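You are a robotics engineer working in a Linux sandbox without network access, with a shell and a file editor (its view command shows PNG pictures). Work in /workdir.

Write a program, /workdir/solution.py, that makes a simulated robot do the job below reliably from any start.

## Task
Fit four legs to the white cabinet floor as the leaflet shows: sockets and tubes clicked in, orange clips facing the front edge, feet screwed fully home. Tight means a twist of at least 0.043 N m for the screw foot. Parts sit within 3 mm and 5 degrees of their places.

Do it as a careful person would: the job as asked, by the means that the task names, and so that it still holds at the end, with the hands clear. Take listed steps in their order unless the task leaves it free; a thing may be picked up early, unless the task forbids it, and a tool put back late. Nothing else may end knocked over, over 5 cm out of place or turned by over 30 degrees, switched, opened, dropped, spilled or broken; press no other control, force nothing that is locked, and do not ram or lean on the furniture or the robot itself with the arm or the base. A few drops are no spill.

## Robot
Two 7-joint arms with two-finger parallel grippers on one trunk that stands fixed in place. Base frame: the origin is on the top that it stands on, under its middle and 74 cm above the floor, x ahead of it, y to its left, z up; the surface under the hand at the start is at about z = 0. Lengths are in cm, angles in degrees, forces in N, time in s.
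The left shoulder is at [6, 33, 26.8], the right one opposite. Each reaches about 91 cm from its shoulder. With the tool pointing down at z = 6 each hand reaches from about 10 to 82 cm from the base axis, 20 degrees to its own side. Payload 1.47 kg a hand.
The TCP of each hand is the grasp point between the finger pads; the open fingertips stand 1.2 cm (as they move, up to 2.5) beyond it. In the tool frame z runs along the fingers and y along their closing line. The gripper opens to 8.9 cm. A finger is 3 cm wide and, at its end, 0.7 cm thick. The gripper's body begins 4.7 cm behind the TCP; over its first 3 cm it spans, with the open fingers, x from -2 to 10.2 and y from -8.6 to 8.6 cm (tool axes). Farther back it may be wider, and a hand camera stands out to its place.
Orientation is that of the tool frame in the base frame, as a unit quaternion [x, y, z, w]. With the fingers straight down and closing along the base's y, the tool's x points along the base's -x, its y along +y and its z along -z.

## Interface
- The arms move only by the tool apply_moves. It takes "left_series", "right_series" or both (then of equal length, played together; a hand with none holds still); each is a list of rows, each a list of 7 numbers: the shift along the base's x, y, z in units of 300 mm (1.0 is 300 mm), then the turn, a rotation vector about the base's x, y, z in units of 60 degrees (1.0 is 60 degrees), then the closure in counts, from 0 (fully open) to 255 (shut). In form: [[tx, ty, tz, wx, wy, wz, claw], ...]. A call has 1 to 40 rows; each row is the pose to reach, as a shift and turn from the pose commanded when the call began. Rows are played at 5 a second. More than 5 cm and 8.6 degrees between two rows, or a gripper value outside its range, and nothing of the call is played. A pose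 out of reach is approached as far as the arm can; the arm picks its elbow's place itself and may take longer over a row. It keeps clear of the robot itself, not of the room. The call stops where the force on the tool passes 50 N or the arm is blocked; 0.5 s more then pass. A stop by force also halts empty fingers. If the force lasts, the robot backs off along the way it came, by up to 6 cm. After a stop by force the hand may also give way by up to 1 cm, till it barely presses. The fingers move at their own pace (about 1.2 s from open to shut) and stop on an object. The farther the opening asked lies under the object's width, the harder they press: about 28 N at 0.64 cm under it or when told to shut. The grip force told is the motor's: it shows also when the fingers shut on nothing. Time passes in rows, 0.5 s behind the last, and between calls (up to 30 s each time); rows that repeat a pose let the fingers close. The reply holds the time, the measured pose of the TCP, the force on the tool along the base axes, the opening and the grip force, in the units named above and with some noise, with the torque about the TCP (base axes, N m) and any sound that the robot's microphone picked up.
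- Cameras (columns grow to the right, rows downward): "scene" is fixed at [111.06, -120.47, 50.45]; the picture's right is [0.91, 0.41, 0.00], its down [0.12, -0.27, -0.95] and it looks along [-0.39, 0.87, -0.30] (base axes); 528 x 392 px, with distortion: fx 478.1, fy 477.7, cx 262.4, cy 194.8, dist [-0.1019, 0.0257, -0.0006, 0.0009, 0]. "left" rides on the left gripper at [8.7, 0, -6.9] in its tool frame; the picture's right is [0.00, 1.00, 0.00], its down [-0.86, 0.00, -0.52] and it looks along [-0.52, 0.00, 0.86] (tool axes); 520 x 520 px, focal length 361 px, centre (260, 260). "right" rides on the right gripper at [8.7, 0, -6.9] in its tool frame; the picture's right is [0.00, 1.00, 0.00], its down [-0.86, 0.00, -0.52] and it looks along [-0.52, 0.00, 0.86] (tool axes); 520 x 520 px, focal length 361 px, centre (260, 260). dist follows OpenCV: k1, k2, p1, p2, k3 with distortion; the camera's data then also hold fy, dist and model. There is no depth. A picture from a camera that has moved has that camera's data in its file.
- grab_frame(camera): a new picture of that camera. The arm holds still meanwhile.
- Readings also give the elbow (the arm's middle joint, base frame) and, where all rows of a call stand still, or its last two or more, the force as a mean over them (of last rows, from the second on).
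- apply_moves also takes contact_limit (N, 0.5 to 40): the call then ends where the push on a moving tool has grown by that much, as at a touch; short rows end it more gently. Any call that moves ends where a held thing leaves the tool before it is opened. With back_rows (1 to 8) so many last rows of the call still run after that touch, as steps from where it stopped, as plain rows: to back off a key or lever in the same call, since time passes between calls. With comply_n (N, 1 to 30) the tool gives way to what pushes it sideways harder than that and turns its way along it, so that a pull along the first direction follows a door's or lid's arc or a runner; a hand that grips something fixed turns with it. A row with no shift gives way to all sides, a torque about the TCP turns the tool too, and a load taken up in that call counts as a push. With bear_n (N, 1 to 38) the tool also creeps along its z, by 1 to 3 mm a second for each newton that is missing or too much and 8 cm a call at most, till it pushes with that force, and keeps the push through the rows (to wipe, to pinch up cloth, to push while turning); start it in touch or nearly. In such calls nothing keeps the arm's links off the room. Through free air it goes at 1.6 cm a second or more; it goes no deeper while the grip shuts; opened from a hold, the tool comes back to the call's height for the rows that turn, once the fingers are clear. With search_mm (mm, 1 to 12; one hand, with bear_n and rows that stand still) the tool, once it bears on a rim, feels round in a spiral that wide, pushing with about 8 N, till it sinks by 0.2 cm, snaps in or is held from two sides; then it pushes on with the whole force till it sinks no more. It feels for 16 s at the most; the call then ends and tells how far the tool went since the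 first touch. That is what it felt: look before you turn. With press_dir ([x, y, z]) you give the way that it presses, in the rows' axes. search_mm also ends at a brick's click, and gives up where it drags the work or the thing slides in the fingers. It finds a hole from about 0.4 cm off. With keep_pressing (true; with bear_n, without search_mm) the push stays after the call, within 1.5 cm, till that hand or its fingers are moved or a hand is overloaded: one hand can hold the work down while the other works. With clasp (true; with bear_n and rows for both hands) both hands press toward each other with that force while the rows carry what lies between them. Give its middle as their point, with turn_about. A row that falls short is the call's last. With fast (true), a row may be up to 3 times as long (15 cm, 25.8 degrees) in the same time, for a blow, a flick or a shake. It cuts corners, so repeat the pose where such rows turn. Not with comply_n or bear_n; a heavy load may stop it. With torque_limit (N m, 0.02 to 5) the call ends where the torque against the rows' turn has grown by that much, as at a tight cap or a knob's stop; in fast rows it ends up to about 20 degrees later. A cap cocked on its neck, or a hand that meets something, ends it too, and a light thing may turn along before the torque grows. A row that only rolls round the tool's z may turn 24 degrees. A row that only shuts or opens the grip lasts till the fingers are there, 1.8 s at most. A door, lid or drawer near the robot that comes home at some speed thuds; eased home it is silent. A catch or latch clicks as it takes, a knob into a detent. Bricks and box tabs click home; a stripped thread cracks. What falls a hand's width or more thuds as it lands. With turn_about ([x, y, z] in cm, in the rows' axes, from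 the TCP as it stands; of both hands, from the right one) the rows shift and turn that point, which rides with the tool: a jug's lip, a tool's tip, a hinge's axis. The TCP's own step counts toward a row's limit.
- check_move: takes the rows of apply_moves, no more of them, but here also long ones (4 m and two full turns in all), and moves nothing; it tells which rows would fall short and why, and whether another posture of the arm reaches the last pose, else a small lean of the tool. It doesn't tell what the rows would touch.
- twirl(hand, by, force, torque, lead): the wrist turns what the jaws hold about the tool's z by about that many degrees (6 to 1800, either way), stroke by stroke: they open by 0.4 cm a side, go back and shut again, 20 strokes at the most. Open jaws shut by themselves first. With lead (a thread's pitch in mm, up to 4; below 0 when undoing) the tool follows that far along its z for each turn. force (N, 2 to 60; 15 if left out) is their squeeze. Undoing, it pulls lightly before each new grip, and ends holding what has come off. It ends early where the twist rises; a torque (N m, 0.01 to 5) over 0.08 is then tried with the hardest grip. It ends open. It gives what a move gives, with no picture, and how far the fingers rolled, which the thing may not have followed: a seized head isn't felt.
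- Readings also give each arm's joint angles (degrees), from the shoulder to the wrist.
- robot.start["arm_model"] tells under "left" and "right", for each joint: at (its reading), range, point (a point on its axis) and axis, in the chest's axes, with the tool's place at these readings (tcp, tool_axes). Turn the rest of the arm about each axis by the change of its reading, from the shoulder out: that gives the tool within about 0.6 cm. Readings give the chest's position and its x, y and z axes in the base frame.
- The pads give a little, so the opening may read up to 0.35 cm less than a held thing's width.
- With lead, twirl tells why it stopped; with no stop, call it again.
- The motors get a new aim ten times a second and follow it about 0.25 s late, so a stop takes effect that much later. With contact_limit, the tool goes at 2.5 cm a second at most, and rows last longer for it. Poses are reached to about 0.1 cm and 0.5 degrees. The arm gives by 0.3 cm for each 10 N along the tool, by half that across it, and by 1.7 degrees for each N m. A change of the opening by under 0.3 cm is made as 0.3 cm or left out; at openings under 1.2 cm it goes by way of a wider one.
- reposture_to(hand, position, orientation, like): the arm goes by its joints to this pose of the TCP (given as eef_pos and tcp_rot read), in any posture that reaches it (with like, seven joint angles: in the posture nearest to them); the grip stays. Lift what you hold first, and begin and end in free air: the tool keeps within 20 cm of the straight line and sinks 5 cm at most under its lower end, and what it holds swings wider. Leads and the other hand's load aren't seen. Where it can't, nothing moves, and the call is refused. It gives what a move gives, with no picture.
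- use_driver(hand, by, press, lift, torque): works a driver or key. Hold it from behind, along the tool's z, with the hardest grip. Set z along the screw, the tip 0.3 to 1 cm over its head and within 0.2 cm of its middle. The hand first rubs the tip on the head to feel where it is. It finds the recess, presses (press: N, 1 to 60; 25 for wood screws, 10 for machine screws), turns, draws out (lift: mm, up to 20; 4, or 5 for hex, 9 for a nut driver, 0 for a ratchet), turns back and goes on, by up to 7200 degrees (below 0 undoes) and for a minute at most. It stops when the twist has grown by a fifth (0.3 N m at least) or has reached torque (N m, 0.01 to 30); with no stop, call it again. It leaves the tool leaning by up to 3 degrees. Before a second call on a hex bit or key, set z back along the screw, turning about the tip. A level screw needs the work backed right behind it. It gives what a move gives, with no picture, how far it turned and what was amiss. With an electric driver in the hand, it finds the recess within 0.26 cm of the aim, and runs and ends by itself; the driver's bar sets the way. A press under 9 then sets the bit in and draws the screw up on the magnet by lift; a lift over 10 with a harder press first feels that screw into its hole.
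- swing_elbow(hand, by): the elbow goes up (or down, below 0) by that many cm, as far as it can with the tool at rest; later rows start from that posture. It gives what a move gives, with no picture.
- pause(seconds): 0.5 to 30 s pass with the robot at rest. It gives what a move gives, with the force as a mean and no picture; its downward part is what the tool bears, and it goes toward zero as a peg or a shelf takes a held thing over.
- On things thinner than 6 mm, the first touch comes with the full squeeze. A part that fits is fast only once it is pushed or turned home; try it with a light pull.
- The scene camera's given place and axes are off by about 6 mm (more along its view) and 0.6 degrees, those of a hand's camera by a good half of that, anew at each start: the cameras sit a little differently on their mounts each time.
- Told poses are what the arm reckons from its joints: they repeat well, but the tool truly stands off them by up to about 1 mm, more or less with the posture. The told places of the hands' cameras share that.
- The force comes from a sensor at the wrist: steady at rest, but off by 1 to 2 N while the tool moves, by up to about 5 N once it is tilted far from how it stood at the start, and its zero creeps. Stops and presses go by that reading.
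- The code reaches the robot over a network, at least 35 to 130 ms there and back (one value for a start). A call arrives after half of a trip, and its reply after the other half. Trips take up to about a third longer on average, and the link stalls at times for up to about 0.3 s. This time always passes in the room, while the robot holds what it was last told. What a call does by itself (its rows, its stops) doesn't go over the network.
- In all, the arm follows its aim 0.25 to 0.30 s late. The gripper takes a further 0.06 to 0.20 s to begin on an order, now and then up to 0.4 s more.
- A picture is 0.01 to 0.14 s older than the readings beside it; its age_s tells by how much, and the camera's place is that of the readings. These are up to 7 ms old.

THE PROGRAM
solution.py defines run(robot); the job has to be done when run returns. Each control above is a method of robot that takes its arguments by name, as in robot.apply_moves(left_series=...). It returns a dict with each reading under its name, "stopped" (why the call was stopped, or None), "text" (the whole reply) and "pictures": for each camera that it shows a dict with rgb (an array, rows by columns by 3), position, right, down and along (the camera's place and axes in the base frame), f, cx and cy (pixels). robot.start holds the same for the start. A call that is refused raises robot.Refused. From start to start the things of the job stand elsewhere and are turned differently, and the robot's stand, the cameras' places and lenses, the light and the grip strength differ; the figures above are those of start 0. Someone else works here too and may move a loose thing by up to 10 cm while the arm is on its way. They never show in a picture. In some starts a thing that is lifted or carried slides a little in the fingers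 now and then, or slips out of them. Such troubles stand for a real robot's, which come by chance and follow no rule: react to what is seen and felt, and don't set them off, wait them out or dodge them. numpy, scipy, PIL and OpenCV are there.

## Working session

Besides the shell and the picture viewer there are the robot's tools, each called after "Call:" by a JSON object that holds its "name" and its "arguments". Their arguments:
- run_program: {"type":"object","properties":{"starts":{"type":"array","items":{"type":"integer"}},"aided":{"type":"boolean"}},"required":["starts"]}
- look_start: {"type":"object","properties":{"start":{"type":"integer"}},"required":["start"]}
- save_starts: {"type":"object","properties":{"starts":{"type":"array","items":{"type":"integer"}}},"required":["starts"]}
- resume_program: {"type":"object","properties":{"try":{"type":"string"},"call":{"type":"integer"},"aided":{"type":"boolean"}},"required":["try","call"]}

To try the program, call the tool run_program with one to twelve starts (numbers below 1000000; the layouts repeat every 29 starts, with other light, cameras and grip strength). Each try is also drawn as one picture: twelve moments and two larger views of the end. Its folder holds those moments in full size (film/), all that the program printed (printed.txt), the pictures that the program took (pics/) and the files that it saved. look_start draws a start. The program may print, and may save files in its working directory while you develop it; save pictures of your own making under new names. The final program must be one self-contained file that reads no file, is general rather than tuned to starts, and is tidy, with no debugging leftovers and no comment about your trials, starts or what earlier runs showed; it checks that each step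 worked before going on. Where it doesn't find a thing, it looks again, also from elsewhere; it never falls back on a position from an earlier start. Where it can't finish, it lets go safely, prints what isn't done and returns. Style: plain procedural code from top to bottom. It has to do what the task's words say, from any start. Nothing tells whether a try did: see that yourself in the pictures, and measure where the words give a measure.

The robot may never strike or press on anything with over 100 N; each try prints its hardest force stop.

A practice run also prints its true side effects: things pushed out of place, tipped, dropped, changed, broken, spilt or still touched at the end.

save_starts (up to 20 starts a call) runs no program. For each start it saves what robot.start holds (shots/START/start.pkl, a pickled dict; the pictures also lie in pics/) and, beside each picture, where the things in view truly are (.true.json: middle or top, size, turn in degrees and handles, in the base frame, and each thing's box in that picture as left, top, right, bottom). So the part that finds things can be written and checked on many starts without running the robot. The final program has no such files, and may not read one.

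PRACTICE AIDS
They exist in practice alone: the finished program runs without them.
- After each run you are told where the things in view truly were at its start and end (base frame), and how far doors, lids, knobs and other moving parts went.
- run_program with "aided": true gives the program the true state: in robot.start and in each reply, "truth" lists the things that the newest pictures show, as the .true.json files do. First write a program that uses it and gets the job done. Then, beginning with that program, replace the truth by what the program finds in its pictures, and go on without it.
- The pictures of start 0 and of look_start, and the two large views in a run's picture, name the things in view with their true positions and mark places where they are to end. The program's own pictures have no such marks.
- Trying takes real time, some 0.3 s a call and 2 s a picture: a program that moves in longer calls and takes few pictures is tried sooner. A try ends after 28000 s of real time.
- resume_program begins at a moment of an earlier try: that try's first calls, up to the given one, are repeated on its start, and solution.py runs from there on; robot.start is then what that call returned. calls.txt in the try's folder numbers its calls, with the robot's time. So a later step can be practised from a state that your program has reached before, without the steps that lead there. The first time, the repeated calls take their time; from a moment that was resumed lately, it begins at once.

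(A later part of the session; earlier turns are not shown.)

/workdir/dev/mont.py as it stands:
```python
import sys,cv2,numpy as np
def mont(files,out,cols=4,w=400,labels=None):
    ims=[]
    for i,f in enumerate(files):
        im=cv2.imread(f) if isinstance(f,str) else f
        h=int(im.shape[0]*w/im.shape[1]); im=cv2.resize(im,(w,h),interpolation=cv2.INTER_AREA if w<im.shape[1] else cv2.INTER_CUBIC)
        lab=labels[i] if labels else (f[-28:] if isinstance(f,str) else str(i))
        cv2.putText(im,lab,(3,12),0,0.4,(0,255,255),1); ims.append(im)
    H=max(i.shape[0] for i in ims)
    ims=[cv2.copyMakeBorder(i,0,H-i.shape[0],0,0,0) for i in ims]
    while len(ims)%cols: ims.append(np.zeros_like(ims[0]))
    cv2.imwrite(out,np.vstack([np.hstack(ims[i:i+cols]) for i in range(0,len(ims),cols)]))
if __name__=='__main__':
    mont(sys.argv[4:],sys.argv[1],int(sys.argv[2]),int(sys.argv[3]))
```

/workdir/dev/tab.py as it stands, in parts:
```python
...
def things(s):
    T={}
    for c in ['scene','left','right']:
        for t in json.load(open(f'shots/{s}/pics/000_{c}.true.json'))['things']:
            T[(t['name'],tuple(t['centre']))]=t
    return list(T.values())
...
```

View /workdir/pics/m1.png

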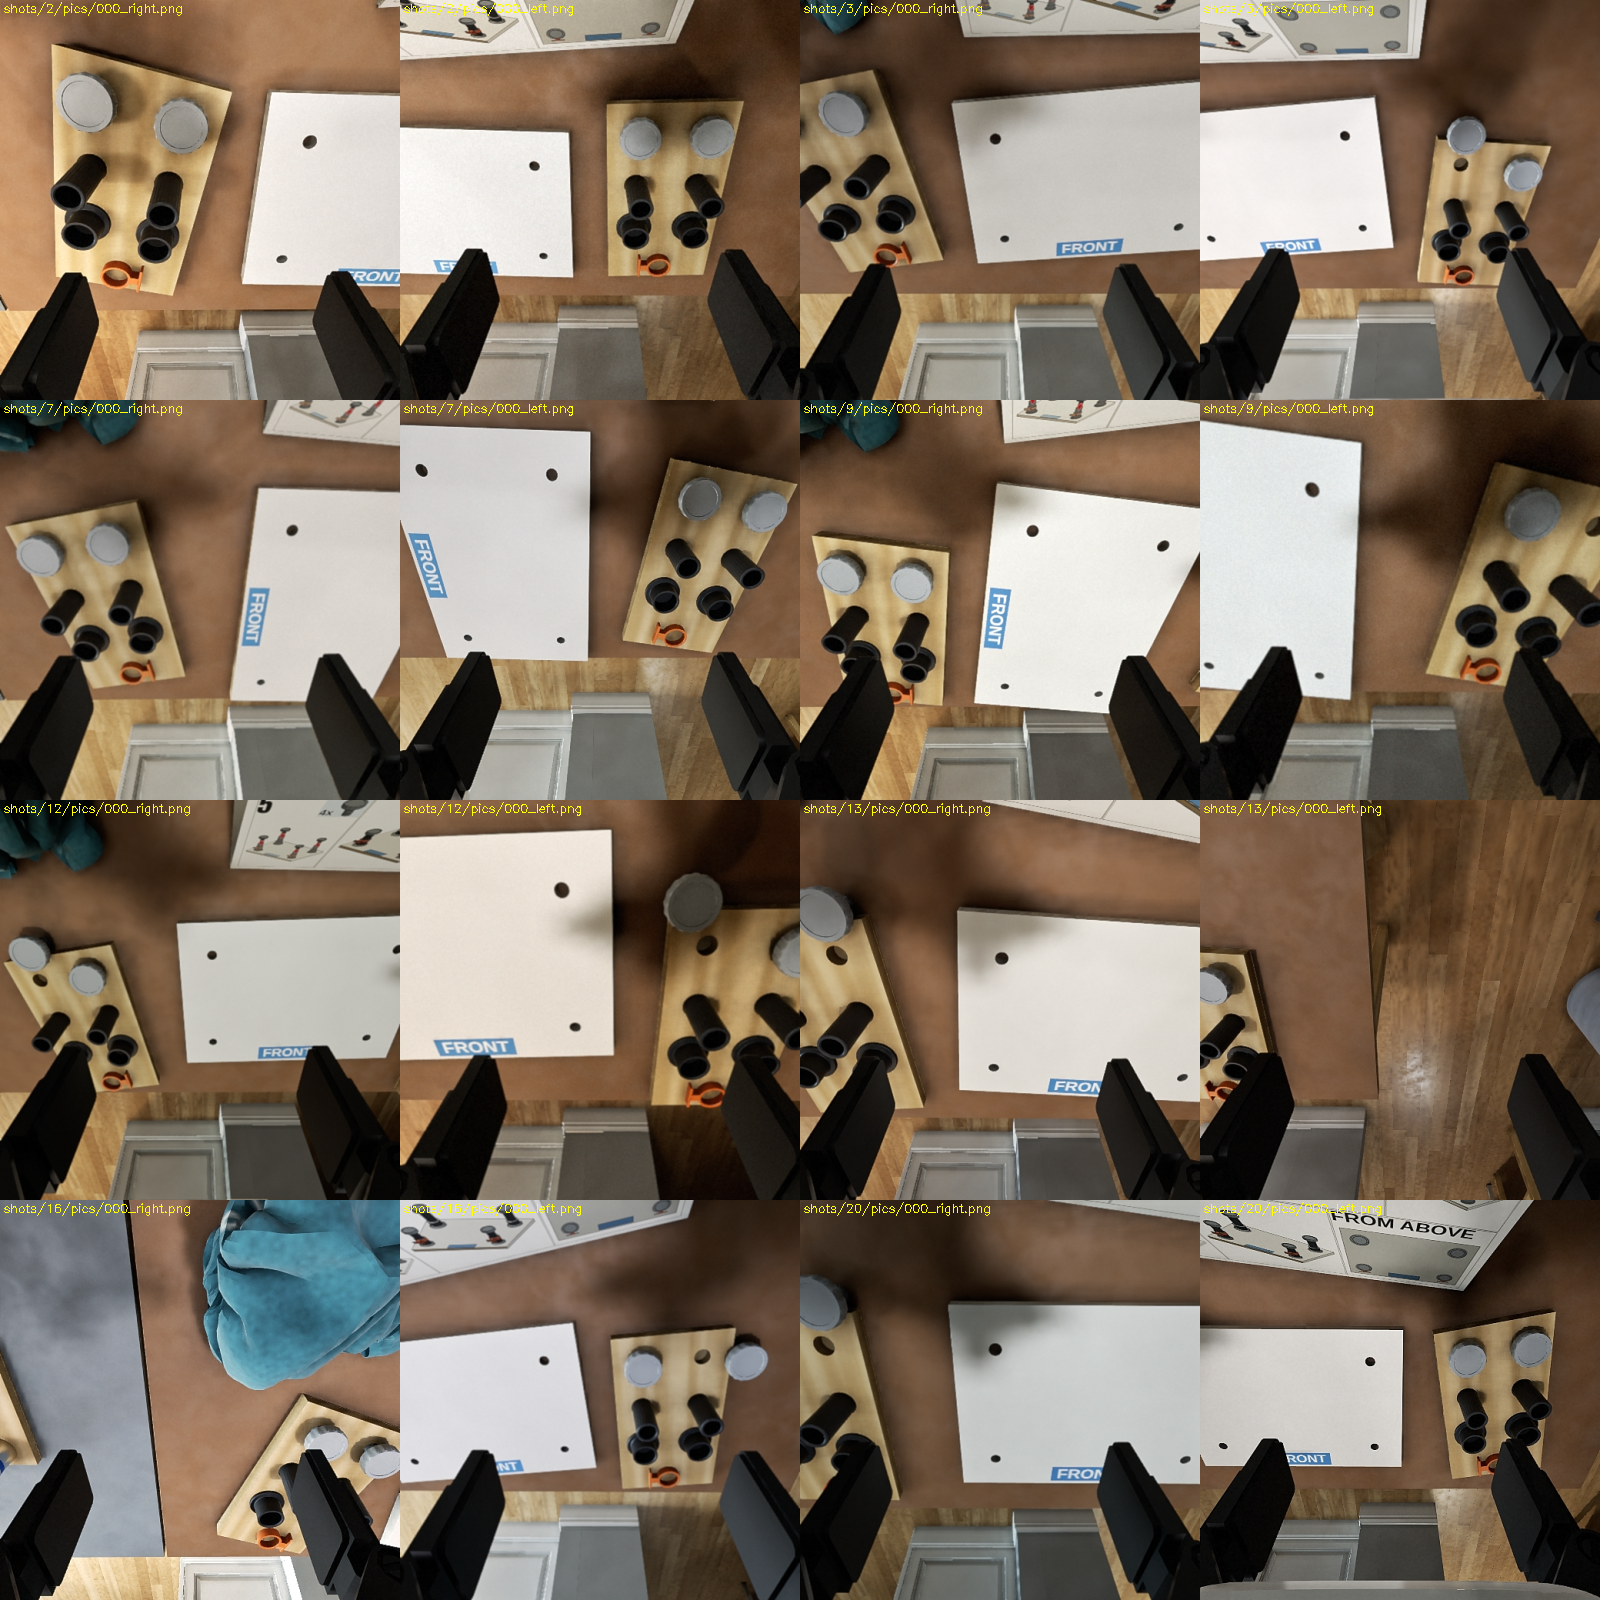

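```bash
cd /workdir; cat > dev/lib0.py <<'E'
import numpy as np, cv2, pickle, json
from scipy.spatial.transform import Rotation as Rot
R0=np.diag([-1.,1,-1])
S={}
def Rz(a): return Rot.from_euler('z',a,degrees=True).as_matrix()
def Ry(a): return Rot.from_euler('y',a,degrees=True).as_matrix()
def Rx(a): return Rot.from_euler('x',a,degrees=True).as_matrix()
def init(robot):
    S['robot']=robot; S['r']=dict(robot.start); S['claw']={'left':0,'right':0}; S['n']=0
def upd(r):
    S['r'].update(r); return r
def pose(h):
    r=S['r']; return np.array(r[h+'_eef_pos']),Rot.from_quat(r[h+'_tcp_rot']).as_matrix()
def yaw(h):
    R=pose(h)[1]; a=np.degrees(np.arctan2(-R[1,0],-R[0,0]))
    return (a+40)%360-40 if h=='left' else (a-40)%360-320
def go(h,p,y=None,tilt=None,claw=None,step=4.0,**kw):
    p0,Rs=pose(h); y0=yaw(h)
    if y is None: y=y0
    T0=Rot.from_matrix(Rz(-y0)@Rs@R0.T).as_rotvec()
    T1=np.radians([0,tilt or 0,0])
    if claw is not None: S['claw'][h]=claw
    p=np.array(p,float)
    n=int(max(1,np.ceil(np.linalg.norm(p-p0)/step),np.ceil((abs(y-y0)+np.degrees(np.linalg.norm(T1-T0)))/8)))
    poses=[(p0+(p-p0)*k/n, Rz(y0+(y-y0)*k/n)@Rot.from_rotvec(T0+(T1-T0)*k/n).as_matrix()@R0) for k in range(1,n+1)]
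    for i in range(0,n,20):
        pc,Rc=pose(h)
        rows=[list((q-pc)/30)+list(np.degrees(Rot.from_matrix(R@Rc.T).as_rotvec())/60)+[S['claw'][h]] for q,R in poses[i:i+20]]
        r=upd(S['robot'].apply_moves(**{h+'_series':rows},**kw))
        if r['stopped']: print('STOP',r['stopped']); break
    return r
def snap(h,name=None):
    r=S['robot'].grab_frame(camera=h)
    pic=r['pictures'][h]; S['n']+=1
    return pic
def brief(h,r=None):
    r=r or S['r']
    print(h,'t',r.get('clock'),'pos',r[h+'_eef_pos'],'yaw %.1f'%yaw(h),'F',r[h+'_wrist_force'],'M',r[h+'_moment'],'open',r[h+'_opening'],r[h+'_finger_force'],'q',r[h+'_joint angles'],'el',r[h+'_elbow'])
E
cat > dev/ex1.py <<'E'
def run(robot):
    import os,sys,time
    print(os.getcwd(),sys.version,os.listdir('.'),os.path.exists('/workdir/dev'))
    init(robot)
    r=go('left',[48,30,28],0); print(r['text']); print(r.keys(), r['pictures'].keys())
    go('right',[50,-25,32],-180); brief('right')
    go('right',[48,-3,28],-180,-20); brief('right'); r=robot.grab_frame(camera='right'); print(r['text'],r.keys())
    go('right',[40,-12,26],-180,-20); brief('right'); snap('right')
    go('right',[40,8,26],-180,-20); brief('right'); snap('right')
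    go('right',[43,8,16],-180,-20); brief('right'); snap('right')
    go('right',[43,-12,16],-180,-20); brief('right'); snap('right')
    go('right',[52,-40,25],-180); brief('right'); snap('right')
    go('right',[64,-40,16],-180); brief('right'); snap('right')
    go('right',[56,-40,20],-90); brief('right'); snap('right')
    go('right',[68,-42,12],-90); brief('right'); snap('right')
    go('left',[44,26,16],0); brief('left'); snap('left')
    go('left',[44,26,16],90); brief('left'); snap('left')
    go('left',[40,24,12],90,-35); brief('left'); snap('left')
E
cat dev/lib0.py dev/ex1.py > solution.py
```

```text
(no output)
```

Call:
{"name": "run_program", "arguments": {"starts": [0], "aided": true}}

```text
start 0: the program ran to its end; ended at 31 s after 27 calls; force stops 0; side effects: none; picture: runs/004_start0/film.png
truly, at the start (base frame, cm): cabinet floor panel middle [56.2, -8.2, 0.9], turned 94.0 degrees; toe kick clip middle [71.2, -39.3, 2.9], turned 180.0 degrees; toe kick clip middle [68.3, 23.8, 2.9], turned 4.0 degrees; leg socket middle [63.3, -44.4, 3.2], turned 90.0 degrees; leg tube middle [55.8, -44.3, 4.7], turned 90.0 degrees; screw foot middle [48.1, -44.3, 2.9], turned 90.0 degrees; leg socket middle [60.7, 19.5, 3.2], turned 94.0 degrees; leg tube middle [53.3, 19.0, 4.7], turned 94.0 degrees; screw foot middle [45.6, 18.4, 2.9], turned 94.0 degrees; leg socket middle [63.4, -35.6, 3.2], turned 90.0 degrees; leg tube middle [55.9, -35.5, 4.7], turned 90.0 degrees; screw foot middle [48.2, -35.5, 2.9], turned 90.0 degrees; leg socket middle [60.1, 28.3, 3.2], turned 94.0 degrees; leg tube middle [52.6, 27.8, 4.7], turned 94.0 degrees; screw foot middle [40.0, 26.3, 2.5], turned -121.0 degrees; right leg board middle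 [56.4, 23.6, 1.1], turned 94.0 degrees
truly, at the end (base frame, cm): cabinet floor panel middle [56.2, -8.2, 0.9], turned 94.0 degrees; toe kick clip middle [71.2, -39.3, 2.9], turned 180.0 degrees; toe kick clip middle [68.3, 23.8, 2.9], turned 4.0 degrees; leg socket middle [63.3, -44.4, 3.2], turned 90.0 degrees; leg tube middle [55.8, -44.3, 4.7], turned 90.0 degrees; screw foot middle [48.1, -44.3, 2.9], turned 90.0 degrees; leg socket middle [60.7, 19.5, 3.2], turned 94.0 degrees; leg tube middle [53.3, 19.0, 4.7], turned 94.0 degrees; screw foot middle [45.6, 18.4, 2.9], turned 94.0 degrees; leg socket middle [63.4, -35.6, 3.2], turned 90.0 degrees; leg tube middle [55.9, -35.5, 4.7], turned 90.0 degrees; screw foot middle [48.2, -35.5, 2.9], turned 90.0 degrees; leg socket middle [60.1, 28.3, 3.2], turned 94.0 degrees; leg tube middle [52.6, 27.8, 4.7], turned 94.0 degrees; screw foot middle [40.0, 26.3, 2.5], turned -121.0 degrees; left leg board middle [59.4, -40.0, 1.1], turned 90.0 degrees
_force', 'right_joint angles', 'right_elbow', "left joints allow a turn about the tool's z of", 'chest position', 'chest axes', 'truth', 'pictures']) dict_keys([])
right t 7.5 pos [49.96, -24.96, 31.97] yaw -179.8 F [-0.4, 0.1, -0.5] M [-0.01, -0.08, -0.02] open 8.9 0.0 q [24.1, -6.6, -12.9, 109.0, -1.4, 77.4, 11.3] el [8.0, -33.4, 56.48]
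right t 9.2 pos [47.99, -2.92, 28.01] yaw -179.7 F [0.5, 0.2, -0.8] M [-0.02, 0.1, -0.02] open 8.9 0.0 q [35.2, 23.2, -6.0, 76.8, 12.0, 97.5, 28.9] el [19.69, -24.0, 51.69]
taken dict_keys(['stopped', 'text', 'taken', 'truth', 'pictures'])
right t 10.9 pos [40.01, -12.07, 25.99] yaw -180.3 F [0.0, -0.3, -0.2] M [0.04, 0.03, -0.04] open 8.9 0.1 q [33.6, 0.2, -7.4, 110.1, 9.0, 88.0, 24.7] el [10.8, -30.59, 56.09]
right t 12.7 pos [39.98, 8.03, 26.03] yaw -179.9 F [0.1, 1.0, -0.7] M [-0.15, 0.05, 0.03] open 8.9 0.1 q [42.8, 23.7, 1.8, 79.7, 12.9, 91.3, 43.0] el [18.11, -21.59, 51.49]
right t 14.0 pos [43.02, 7.96, 16.02] yaw -179.9 F [0.5, 0.2, -0.6] M [-0.02, 0.07, 0.0] open 8.9 0.0 q [41.2, 31.3, 1.5, 84.4, 12.7, 79.6, 38.5] el [20.71, -19.88, 49.1]
right t 15.7 pos [42.99, -11.99, 15.99] yaw -180.0 F [-0.4, 0.2, -0.4] M [-0.03, -0.03, -0.01] open 8.9 0.0 q [29.5, 9.9, -4.6, 114.9, 9.6, 73.4, 20.6] el [15.1, -28.42, 54.8]
right t 17.9 pos [52.05, -39.99, 24.96] yaw -179.9 F [-0.9, 0.5, -0.4] M [-0.09, -0.13, 0.0] open 8.9 0.2 q [11.5, -1.4, -20.0, 114.8, -0.5, 66.8, -8.4] el [10.5, -33.9, 56.21]
right t 19.4 pos [64.0, -40.03, 15.97] yaw -180.1 F [0.0, 0.2, 0.2] M [-0.04, -0.02, -0.01] open 8.9 0.0 q [11.5, 26.9, -22.2, 94.6, 11.1, 60.6, -13.9] el [23.61, -31.39, 50.7]
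right t 22.5 pos [55.98, -39.99, 20.01] yaw -90.2 F [-0.2, -0.2, -0.4] M [0.02, -0.03, -0.01] open 8.9 0.1 q [3.2, 8.4, -11.7, 111.7, 1.7, 60.2, -99.1] el [15.4, -33.48, 54.99]
right t 24.8 pos [68.03, -42.06, 12.11] yaw -89.7 F [-0.5, 0.0, -0.6] M [0.0, -0.07, -0.01] open 8.9 0.1 q [-0.1, 36.8, -11.1, 83.9, 8.1, 60.1, -103.4] el [27.69, -33.99, 47.2]
left t 26.2 pos [44.01, 26.01, 15.97] yaw 0.0 F [0.0, -0.1, -0.5] M [0.01, 0.02, 0.0] open 8.9 0.0 q [31.7, -11.3, -20.9, 140.2, -5.3, 50.6, -165.4] el [6.21, 35.1, 56.49]
left t 29.3 pos [44.03, 25.99, 16.01] yaw 90.3 F [-0.1, 0.1, 0.0] M [-0.01, -0.02, 0.0] open 8.9 0.0 q [22.3, -10.8, -11.6, 140.2, -2.8, 50.5, -77.0] el [6.01, 34.09, 56.5]
left t 31.1 pos [40.07, 23.96, 12.06] yaw 89.7 F [0.6, 0.2, -0.6] M [0.01, 0.11, 0.06] open 8.9 0.1 q [27.6, 1.3, 4.4, 136.8, -32.4, 66.1, -38.4] el [10.99, 29.91, 55.98]
```

```bash
cd /workdir; ls runs/004_start0 runs/004_start0/pics; head -c 2500 runs/004_start0/printed.txt; cat runs/004_start0/calls.txt | head; cd runs/004_start0/pics; python3 ../../../dev/mont.py ../../../pics/m1.png 2 780 $(ls *.png | grep -v ^000 | head -5 | tail -4); ls *.png | grep -v ^000 | head -1
```

```text
runs/004_start0:
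calls.txt
film
film.png
pics
printed.txt
solution.py

runs/004_start0/pics:
000_left.json
000_left.png
000_right.json
000_right.png
000_scene.json
000_scene.png
006_right.json
006_right.png
008_right.json
008_right.png
011_right.json
011_right.png
013_right.json
013_right.png
015_right.json
015_right.png
018_right.json
018_right.png
020_right.json
020_right.png
022_right.json
022_right.png
025_right.json
025_right.png
027_left.json
027_left.png
029_left.json
029_left.png
032_left.json
032_left.png
/workdir/runs/004_start0 3.13.15 (main, Aug  5 2026, 12:25:43) [GCC 15.3.0] ['.link', 'solution.py', 'printed.txt', 'pics'] True
clock: 1.6
left_eef_pos: [47.9, 30.06, 27.96]
left_tcp_rot: [0.001, 1.0, -0.001, -0.001]
left_wrist_force: [0.1, -0.1, 0.0]
left_moment: [0.01, 0.02, 0.0]
left_opening: 8.9
left_finger_force: 0.0
left_joint angles: [30.3, -12.2, -24.1, 120.2, -5.1, 71.1, -171.7]
left_elbow: [5.81, 35.62, 56.5]
right_eef_pos: [37.29, -27.49, 33.35]
right_tcp_rot: [0.001, 1.0, 0.0, 0.0]
right_wrist_force: [-0.1, 0.1, 0.0]
right_moment: [-0.02, -0.02, 0.0]
right_opening: 8.9
right_finger_force: 0.1
right_joint angles: [52.3, -37.9, -29.7, 127.6, -17.8, 86.6, -150.7]
right_elbow: [-0.7, -46.01, 52.69]
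left joints allow a turn about the tool's z of: [0.0, -350.0]
chest position: [0.01, 0.0, 26.82]
chest axes: [[1.0, 0.0001, 0.0], [-0.0001, 1.0, 0.0], [0.0, 0.0, 1.0]]
dict_keys(['stopped', 'text', 'clock', 'left_eef_pos', 'left_tcp_rot', 'left_wrist_force', 'left_moment', 'left_opening', 'left_finger_force', 'left_joint angles', 'left_elbow', 'right_eef_pos', 'right_tcp_rot', 'right_wrist_force', 'right_moment', 'right_opening', 'right_finger_force', 'right_joint angles', 'right_elbow', "left joints allow a turn about the tool's z of", 'chest position', 'chest axes', 'truth', 'pictures']) dict_keys([])
right t 7.5 pos [49.96, -24.96, 31.97] yaw -179.8 F [-0.4, 0.1, -0.5] M [-0.01, -0.08, -0.02] open 8.9 0.0 q [24.1, -6.6, -12.9, 109.0, -1.4, 77.4, 11.3] el [8.0, -33.4, 56.48]
right t 9.2 pos [47.99, -2.92, 28.01] yaw -179.7 F [0.5, 0.2, -0.8] M [-0.02, 0.1, -0.02] open 8.9 0.0 q [35.2, 23.2, -6.0, 76.8, 12.0, 97.5, 28.9] el [19.69, -24.0, 51.69]
taken dict_keys(['stopped', 'text', 'taken', 'truth', 'pictures'])
right t 10.9 pos [40.01, -12.07, 25.99] yaw -180.3 F [0.0, -0.3, -0.2] M [0.04, 0.03, -0.04] open 8.9 0.1 q [33.6, 0.2, -7.4, 110.1, 9.0, 88.0, 24.7] el [10.8, -30.59, 56.09]
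right t 12.7 pos [39.98, 8.03, 26.03] yaw -179.9 F [0.1, 1.0, -0.7] M [-0.15, 0.05, 0.03] open 8.9 0.1 q [42.8, 23.7, 1.8, 79.7, 12.9, 91.3, 43.0] el [18.11, -21.59, 51.49]
right t 14.0 pos [43.02, 7.96, 16.02] yaw -179.9 F [0.5, 0.2, -0.6] M [-0.02, 0.07, 0.0] open 8.9 0.0 q [41.2, 31.3, 1.5, 84.4, 12.7, 79.6, 38.5] el [20.71, -19.88, 49.1]
right t 15.7 pos [42.99, -11.99, 15.99] yaw -180.0 F [-0.4, 0.2, -0.4] M [-0.03, -0.03, -0.01] open 8.9 0.0 q [29.5, 9.9, -4.6, 114.9, 9.6, 73.4, 20.6] el [15.1, -28.42, 54.8]
right t 17.9 pos [52.05, -39.99, 24.96] yaw -179.9 F [-0.9, 1 1.6 s apply_moves
2 6.2 s apply_moves
3 7.5 s apply_moves
4 9.2 s apply_moves
5 9.3 s grab_frame
6 10.9 s apply_moves
7 10.9 s grab_frame
8 12.7 s apply_moves
9 12.8 s grab_frame
10 14.0 s apply_moves
006_right.png
```

View /workdir/pics/m1.png

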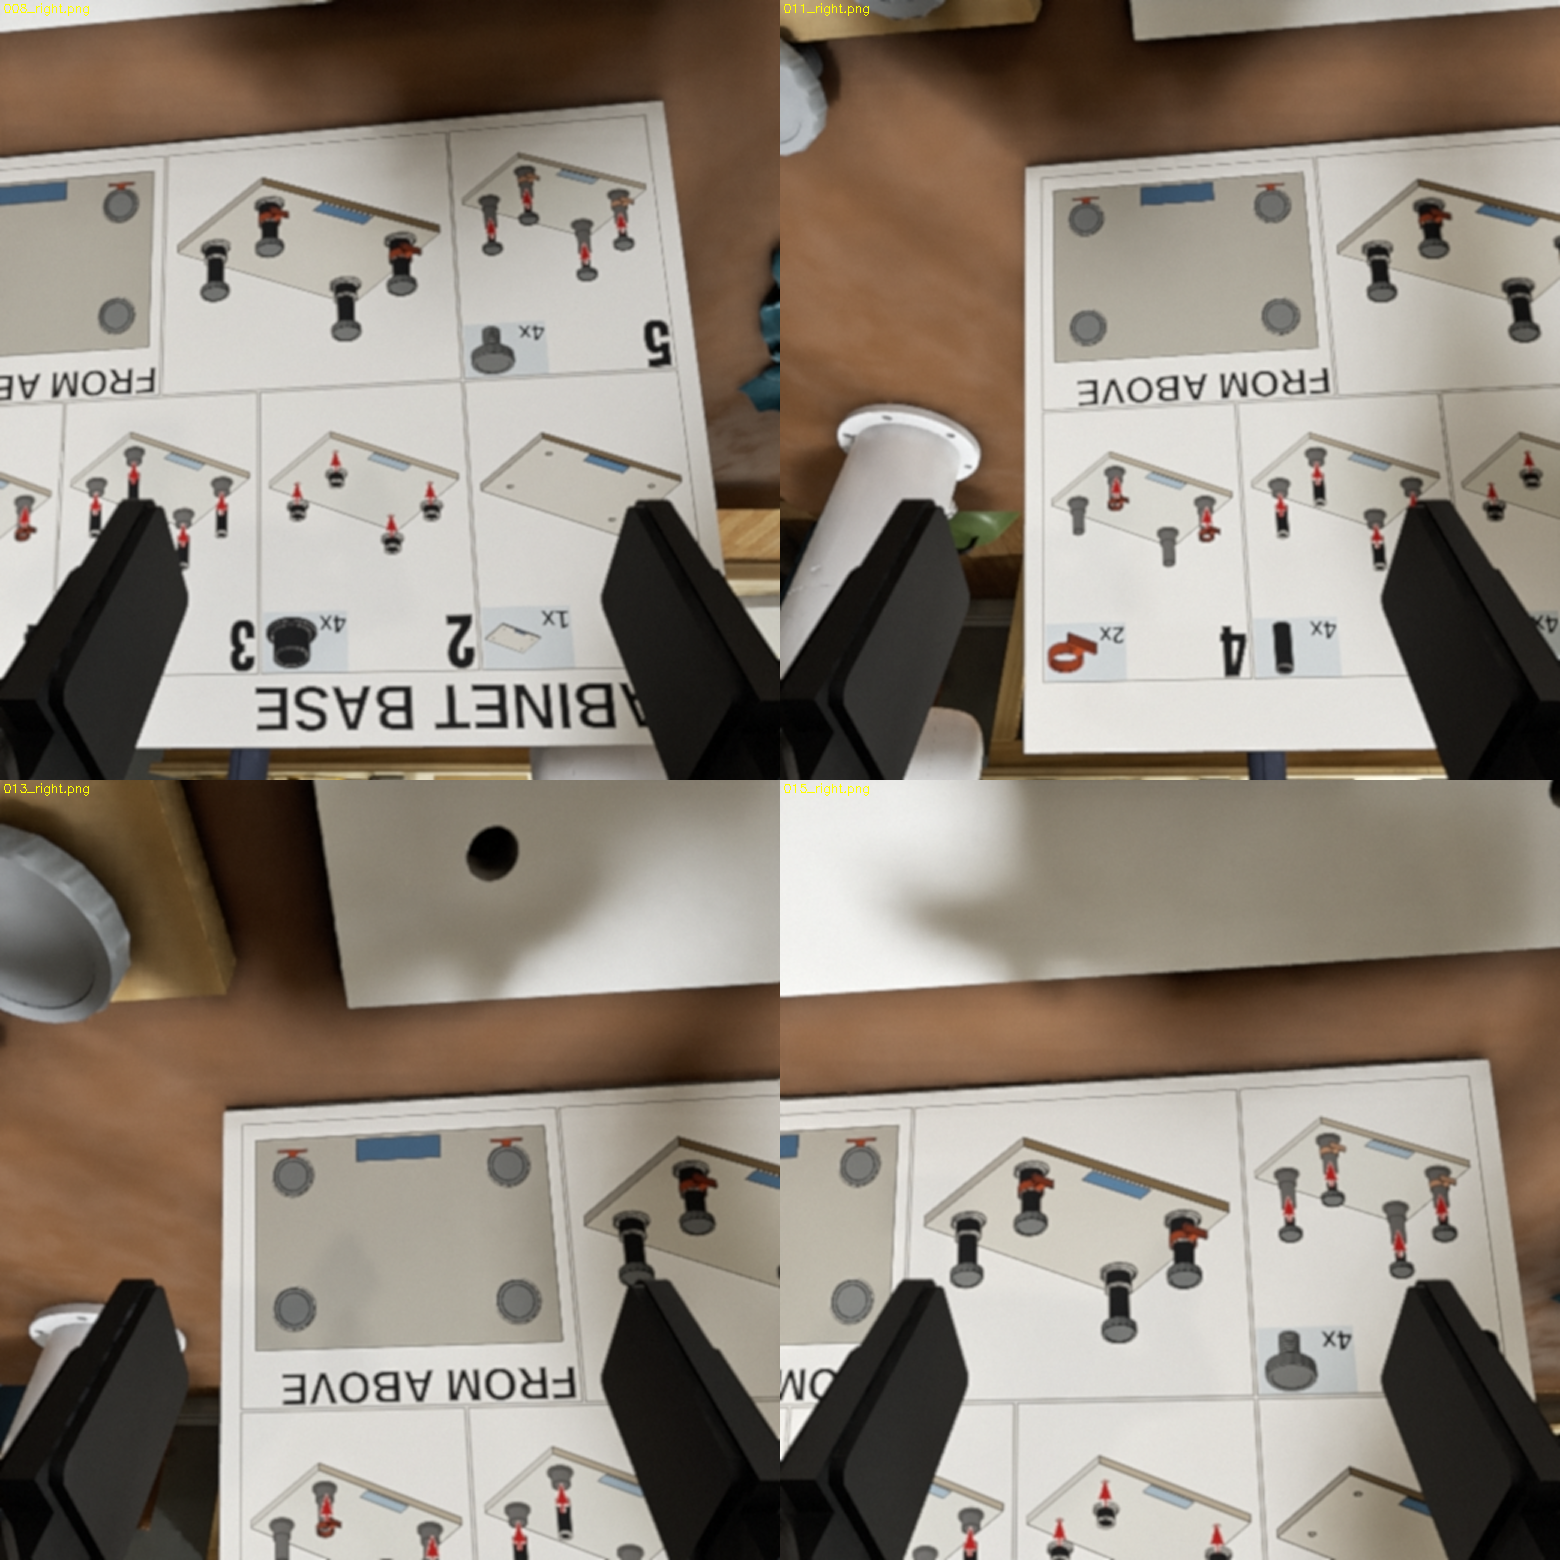

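```bash
cd /workdir/runs/004_start0/pics; python3 ../../../dev/mont.py ../../../pics/m1.png 2 780 020_right.png 025_right.png 029_left.png 032_left.png; python3 -c "
import cv2
a=cv2.imread('008_right.png')[::-1,::-1]; b=cv2.imread('011_right.png')[::-1,::-1]; c=cv2.imread('015_right.png')[::-1,::-1]
import numpy as np
r=lambda im:cv2.resize(np.ascontiguousarray(im),(500,500),interpolation=cv2.INTER_CUBIC)
cv2.imwrite('../../../pics/m2.png',np.vstack([np.hstack([r(a[60:130,280:350]),r(b[55:125,280:350]),r(c[105:175,135:205])]),np.hstack([r(c[130:290,190:350]),r(b[120:230,230:340]),r(a[130:250,210:330])])]))"
```

```text
(no output)
```

View /workdir/pics/m1.png

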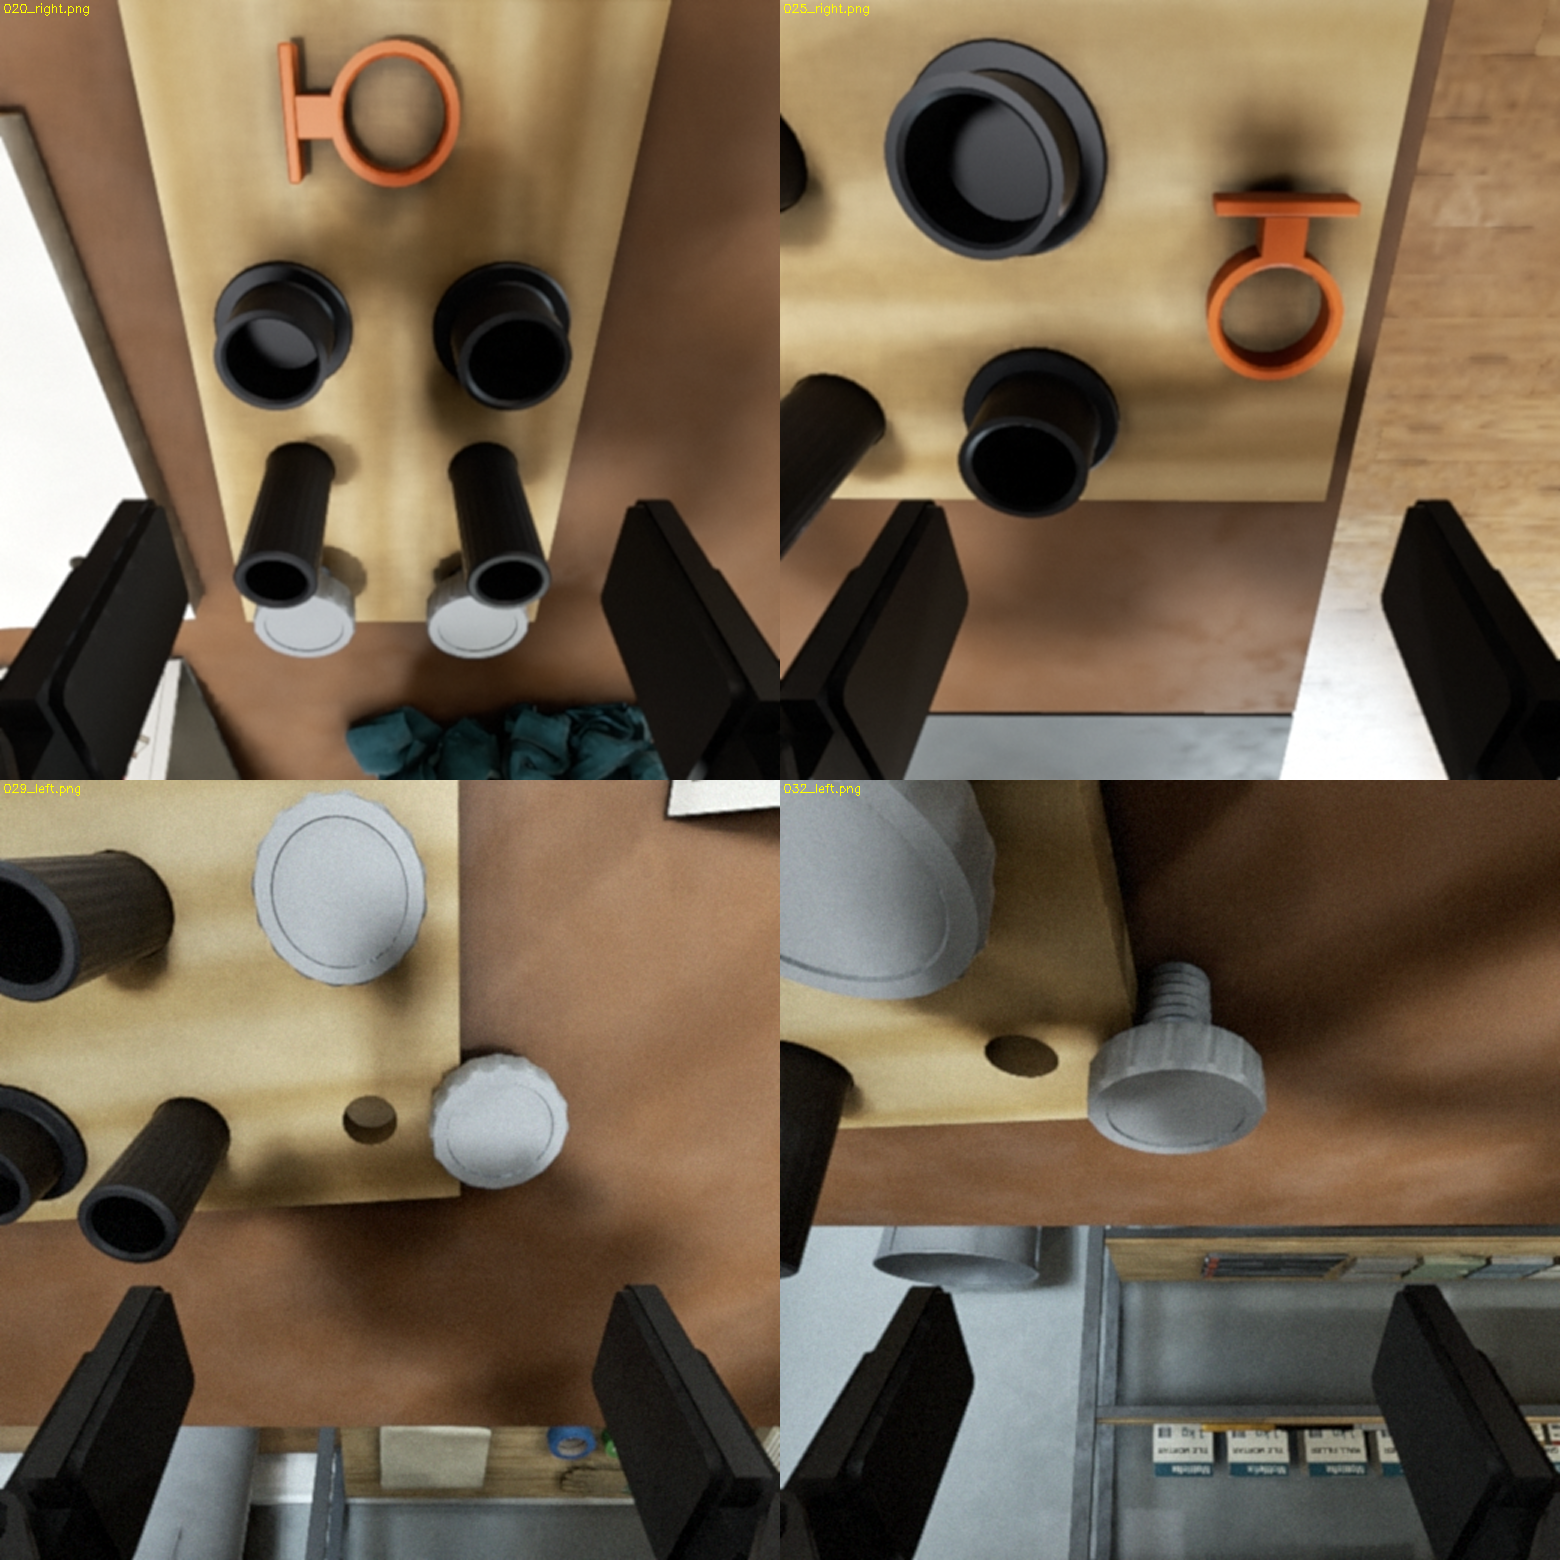

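View /workdir/pics/m2.png

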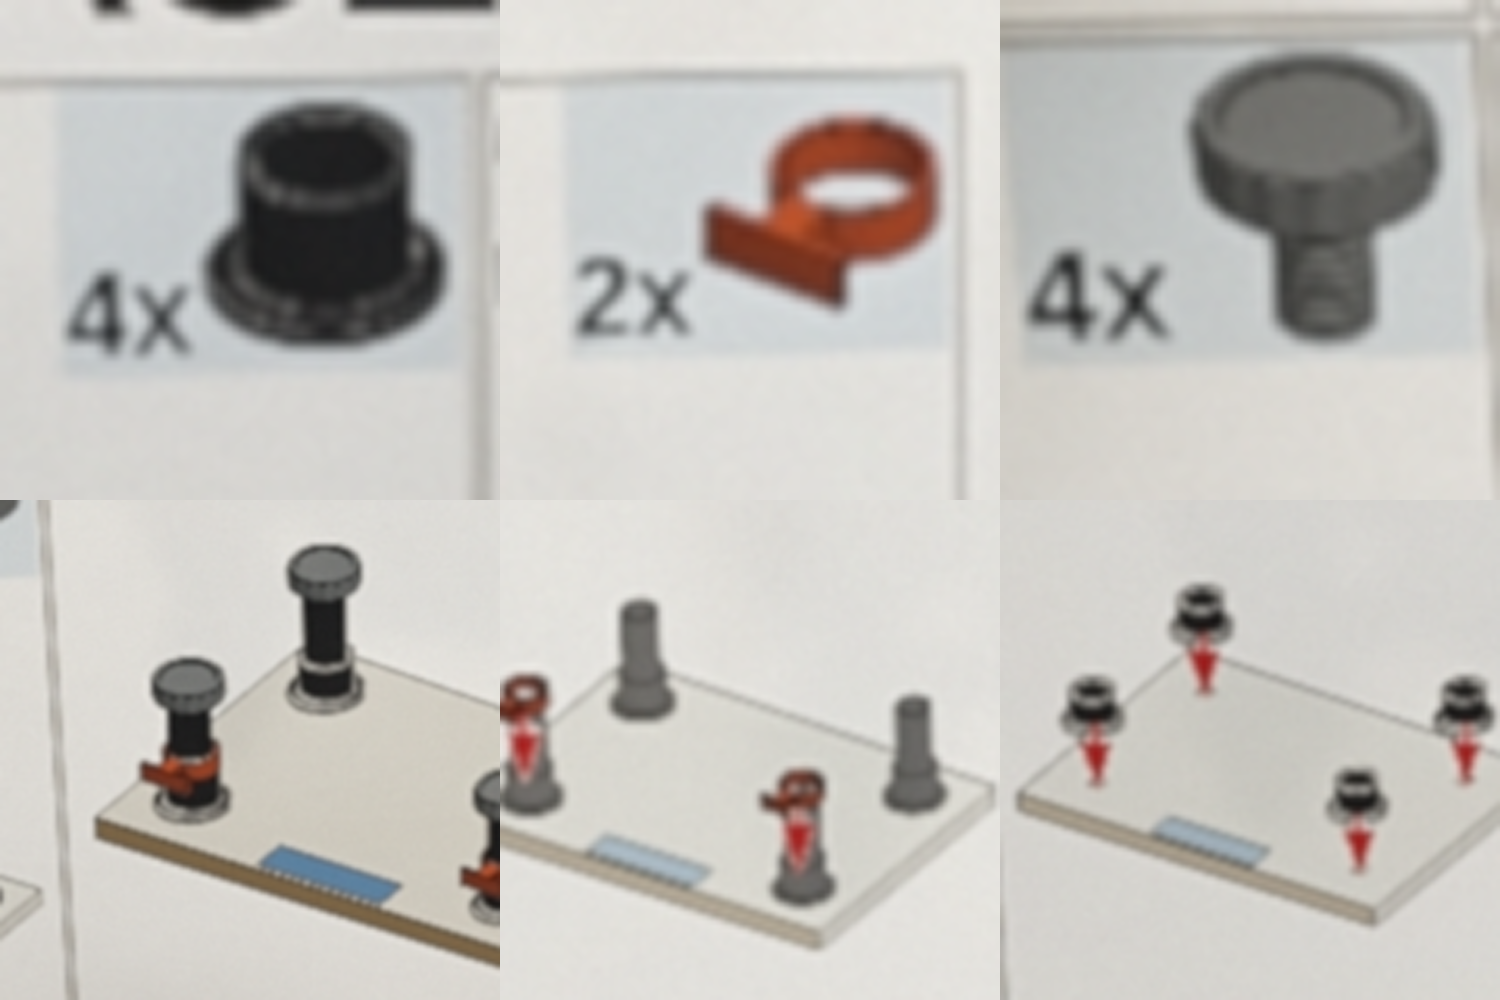

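```bash
cd /workdir; cat > dev/vis0.py <<'E'
import json,cv2,numpy as np
def load(path):
    c=json.load(open(path[:-4]+'.json')); c={k:(np.array(v) if isinstance(v,list) else v) for k,v in c.items()}
    c['rgb']=cv2.imread(path)[:,:,::-1].copy(); return c
def proj(c,P):
    d=np.asarray(P,float)-c['position']; z=d@c['along']
    return np.stack([c['cx']+c['f']*(d@c['right'])/z,c['cy']+c['f']*(d@c['down'])/z],-1)
def back(c,uv,z):
    uv=np.asarray(uv,float)
    d=c['along']+(uv[...,:1]-c['cx'])/c['f']*c['right']+(uv[...,1:]-c['cy'])/c['f']*c['down']
    return c['position']+d*((z-c['position'][2])/d[...,2:])
def rect(c,ctr,yaw,z,w,h,res):
    a=np.radians(yaw); ex=np.array([np.cos(a),np.sin(a),0]); ey=np.array([-np.sin(a),np.cos(a),0])
    X,Y=np.meshgrid(np.arange(-w/2,w/2,res),-np.arange(-h/2,h/2,res))
    P=np.array([ctr[0],ctr[1],z])+X[...,None]*ex+Y[...,None]*ey
    uv=proj(c,P).astype(np.float32)
    return cv2.remap(c['rgb'],uv[...,0],uv[...,1],cv2.INTER_CUBIC)
E
cat > /tmp/a.py <<'E'
import sys; sys.path.insert(0,'dev')
from vis0 import *; from tab import things; from mont import mont
ims=[];H=[]
for s in range(29):
    P=[t for t in things(s) if 'panel' in t['name']][0]
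    for h in ['left','right']:
        c=load(f'shots/{s}/pics/000_{h}.png')
        im=rect(c,P['centre'],P['yaw'],1.8,44,32,0.05)
        if s in (3,7,14,15,23,9): ims.append(im[:,:,::-1].copy())
        g=im.mean(2); n,l,st,ce=cv2.connectedComponentsWithStats(((g<0.5*np.percentile(g,90))).astype(np.uint8))
        for k in range(1,n):
            if 300<st[k,4]<1200 and abs(st[k,2]-st[k,3])<6: H.append((ce[k,0]*.05-22,16-ce[k,1]*.05,2*np.sqrt(st[k,4]/np.pi)*.05))
H=np.array(H)
for sx in(-1,1):
  for sy in(-1,1):
    m=(H[:,0]*sx>10)&(H[:,1]*sy>5); print(sx,sy,m.sum(),np.median(H[m],0),H[m].std(0))
mont(ims,'pics/m1.png',4,400)
c=load('runs/004_start0/pics/020_right.png'); c2=load('runs/004_start0/pics/025_right.png');c3=load('runs/004_start0/pics/029_left.png')
def g(im):
    im=im[:,:,::-1].copy(); im=(255*(im/255.)**0.6).astype(np.uint8)
    for k in range(0,400,50): im[k,::4]=(0,255,0); im[::4,k]=(0,255,0)
    return im
mont([g(rect(c,(71.2,-39.3),0,3.6,8,8,.02)),g(rect(c2,(71.2,-39.3),0,3.6,8,8,.02)),g(rect(c2,(63.4,-35.6),0,5.4,8,8,.02)),g(rect(c2,(63.4,-35.6),0,2.6,8,8,.02)),
g(rect(c,(55.9,-35.5),0,8.9,8,8,.02)),g(rect(c3,(45.6,18.4),0,5.3,8,8,.02)),g(rect(c3,(45,27.2),0,2.2,8,8,.02)),g(rect(c3,(52.6,27.8),0,8.9,8,8,.02))],'pics/m2.png',4,400)
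E
python3 /tmp/a.py
```

```text
-1 -1 38 [-14.06410997  -8.34808282   1.38886929] [0.38898964 0.4758373  0.06670624]
-1 1 28 [-14.11531607   8.51003829   1.46200225] [0.28897813 0.35633722 0.06146045]
1 -1 45 [13.88374422 -8.40984589  1.37967138] [0.38565712 0.43068623 0.06682418]
1 1 31 [14.03615385  8.6092145   1.42841394] [0.40028779 0.36293956 0.06613334]
```

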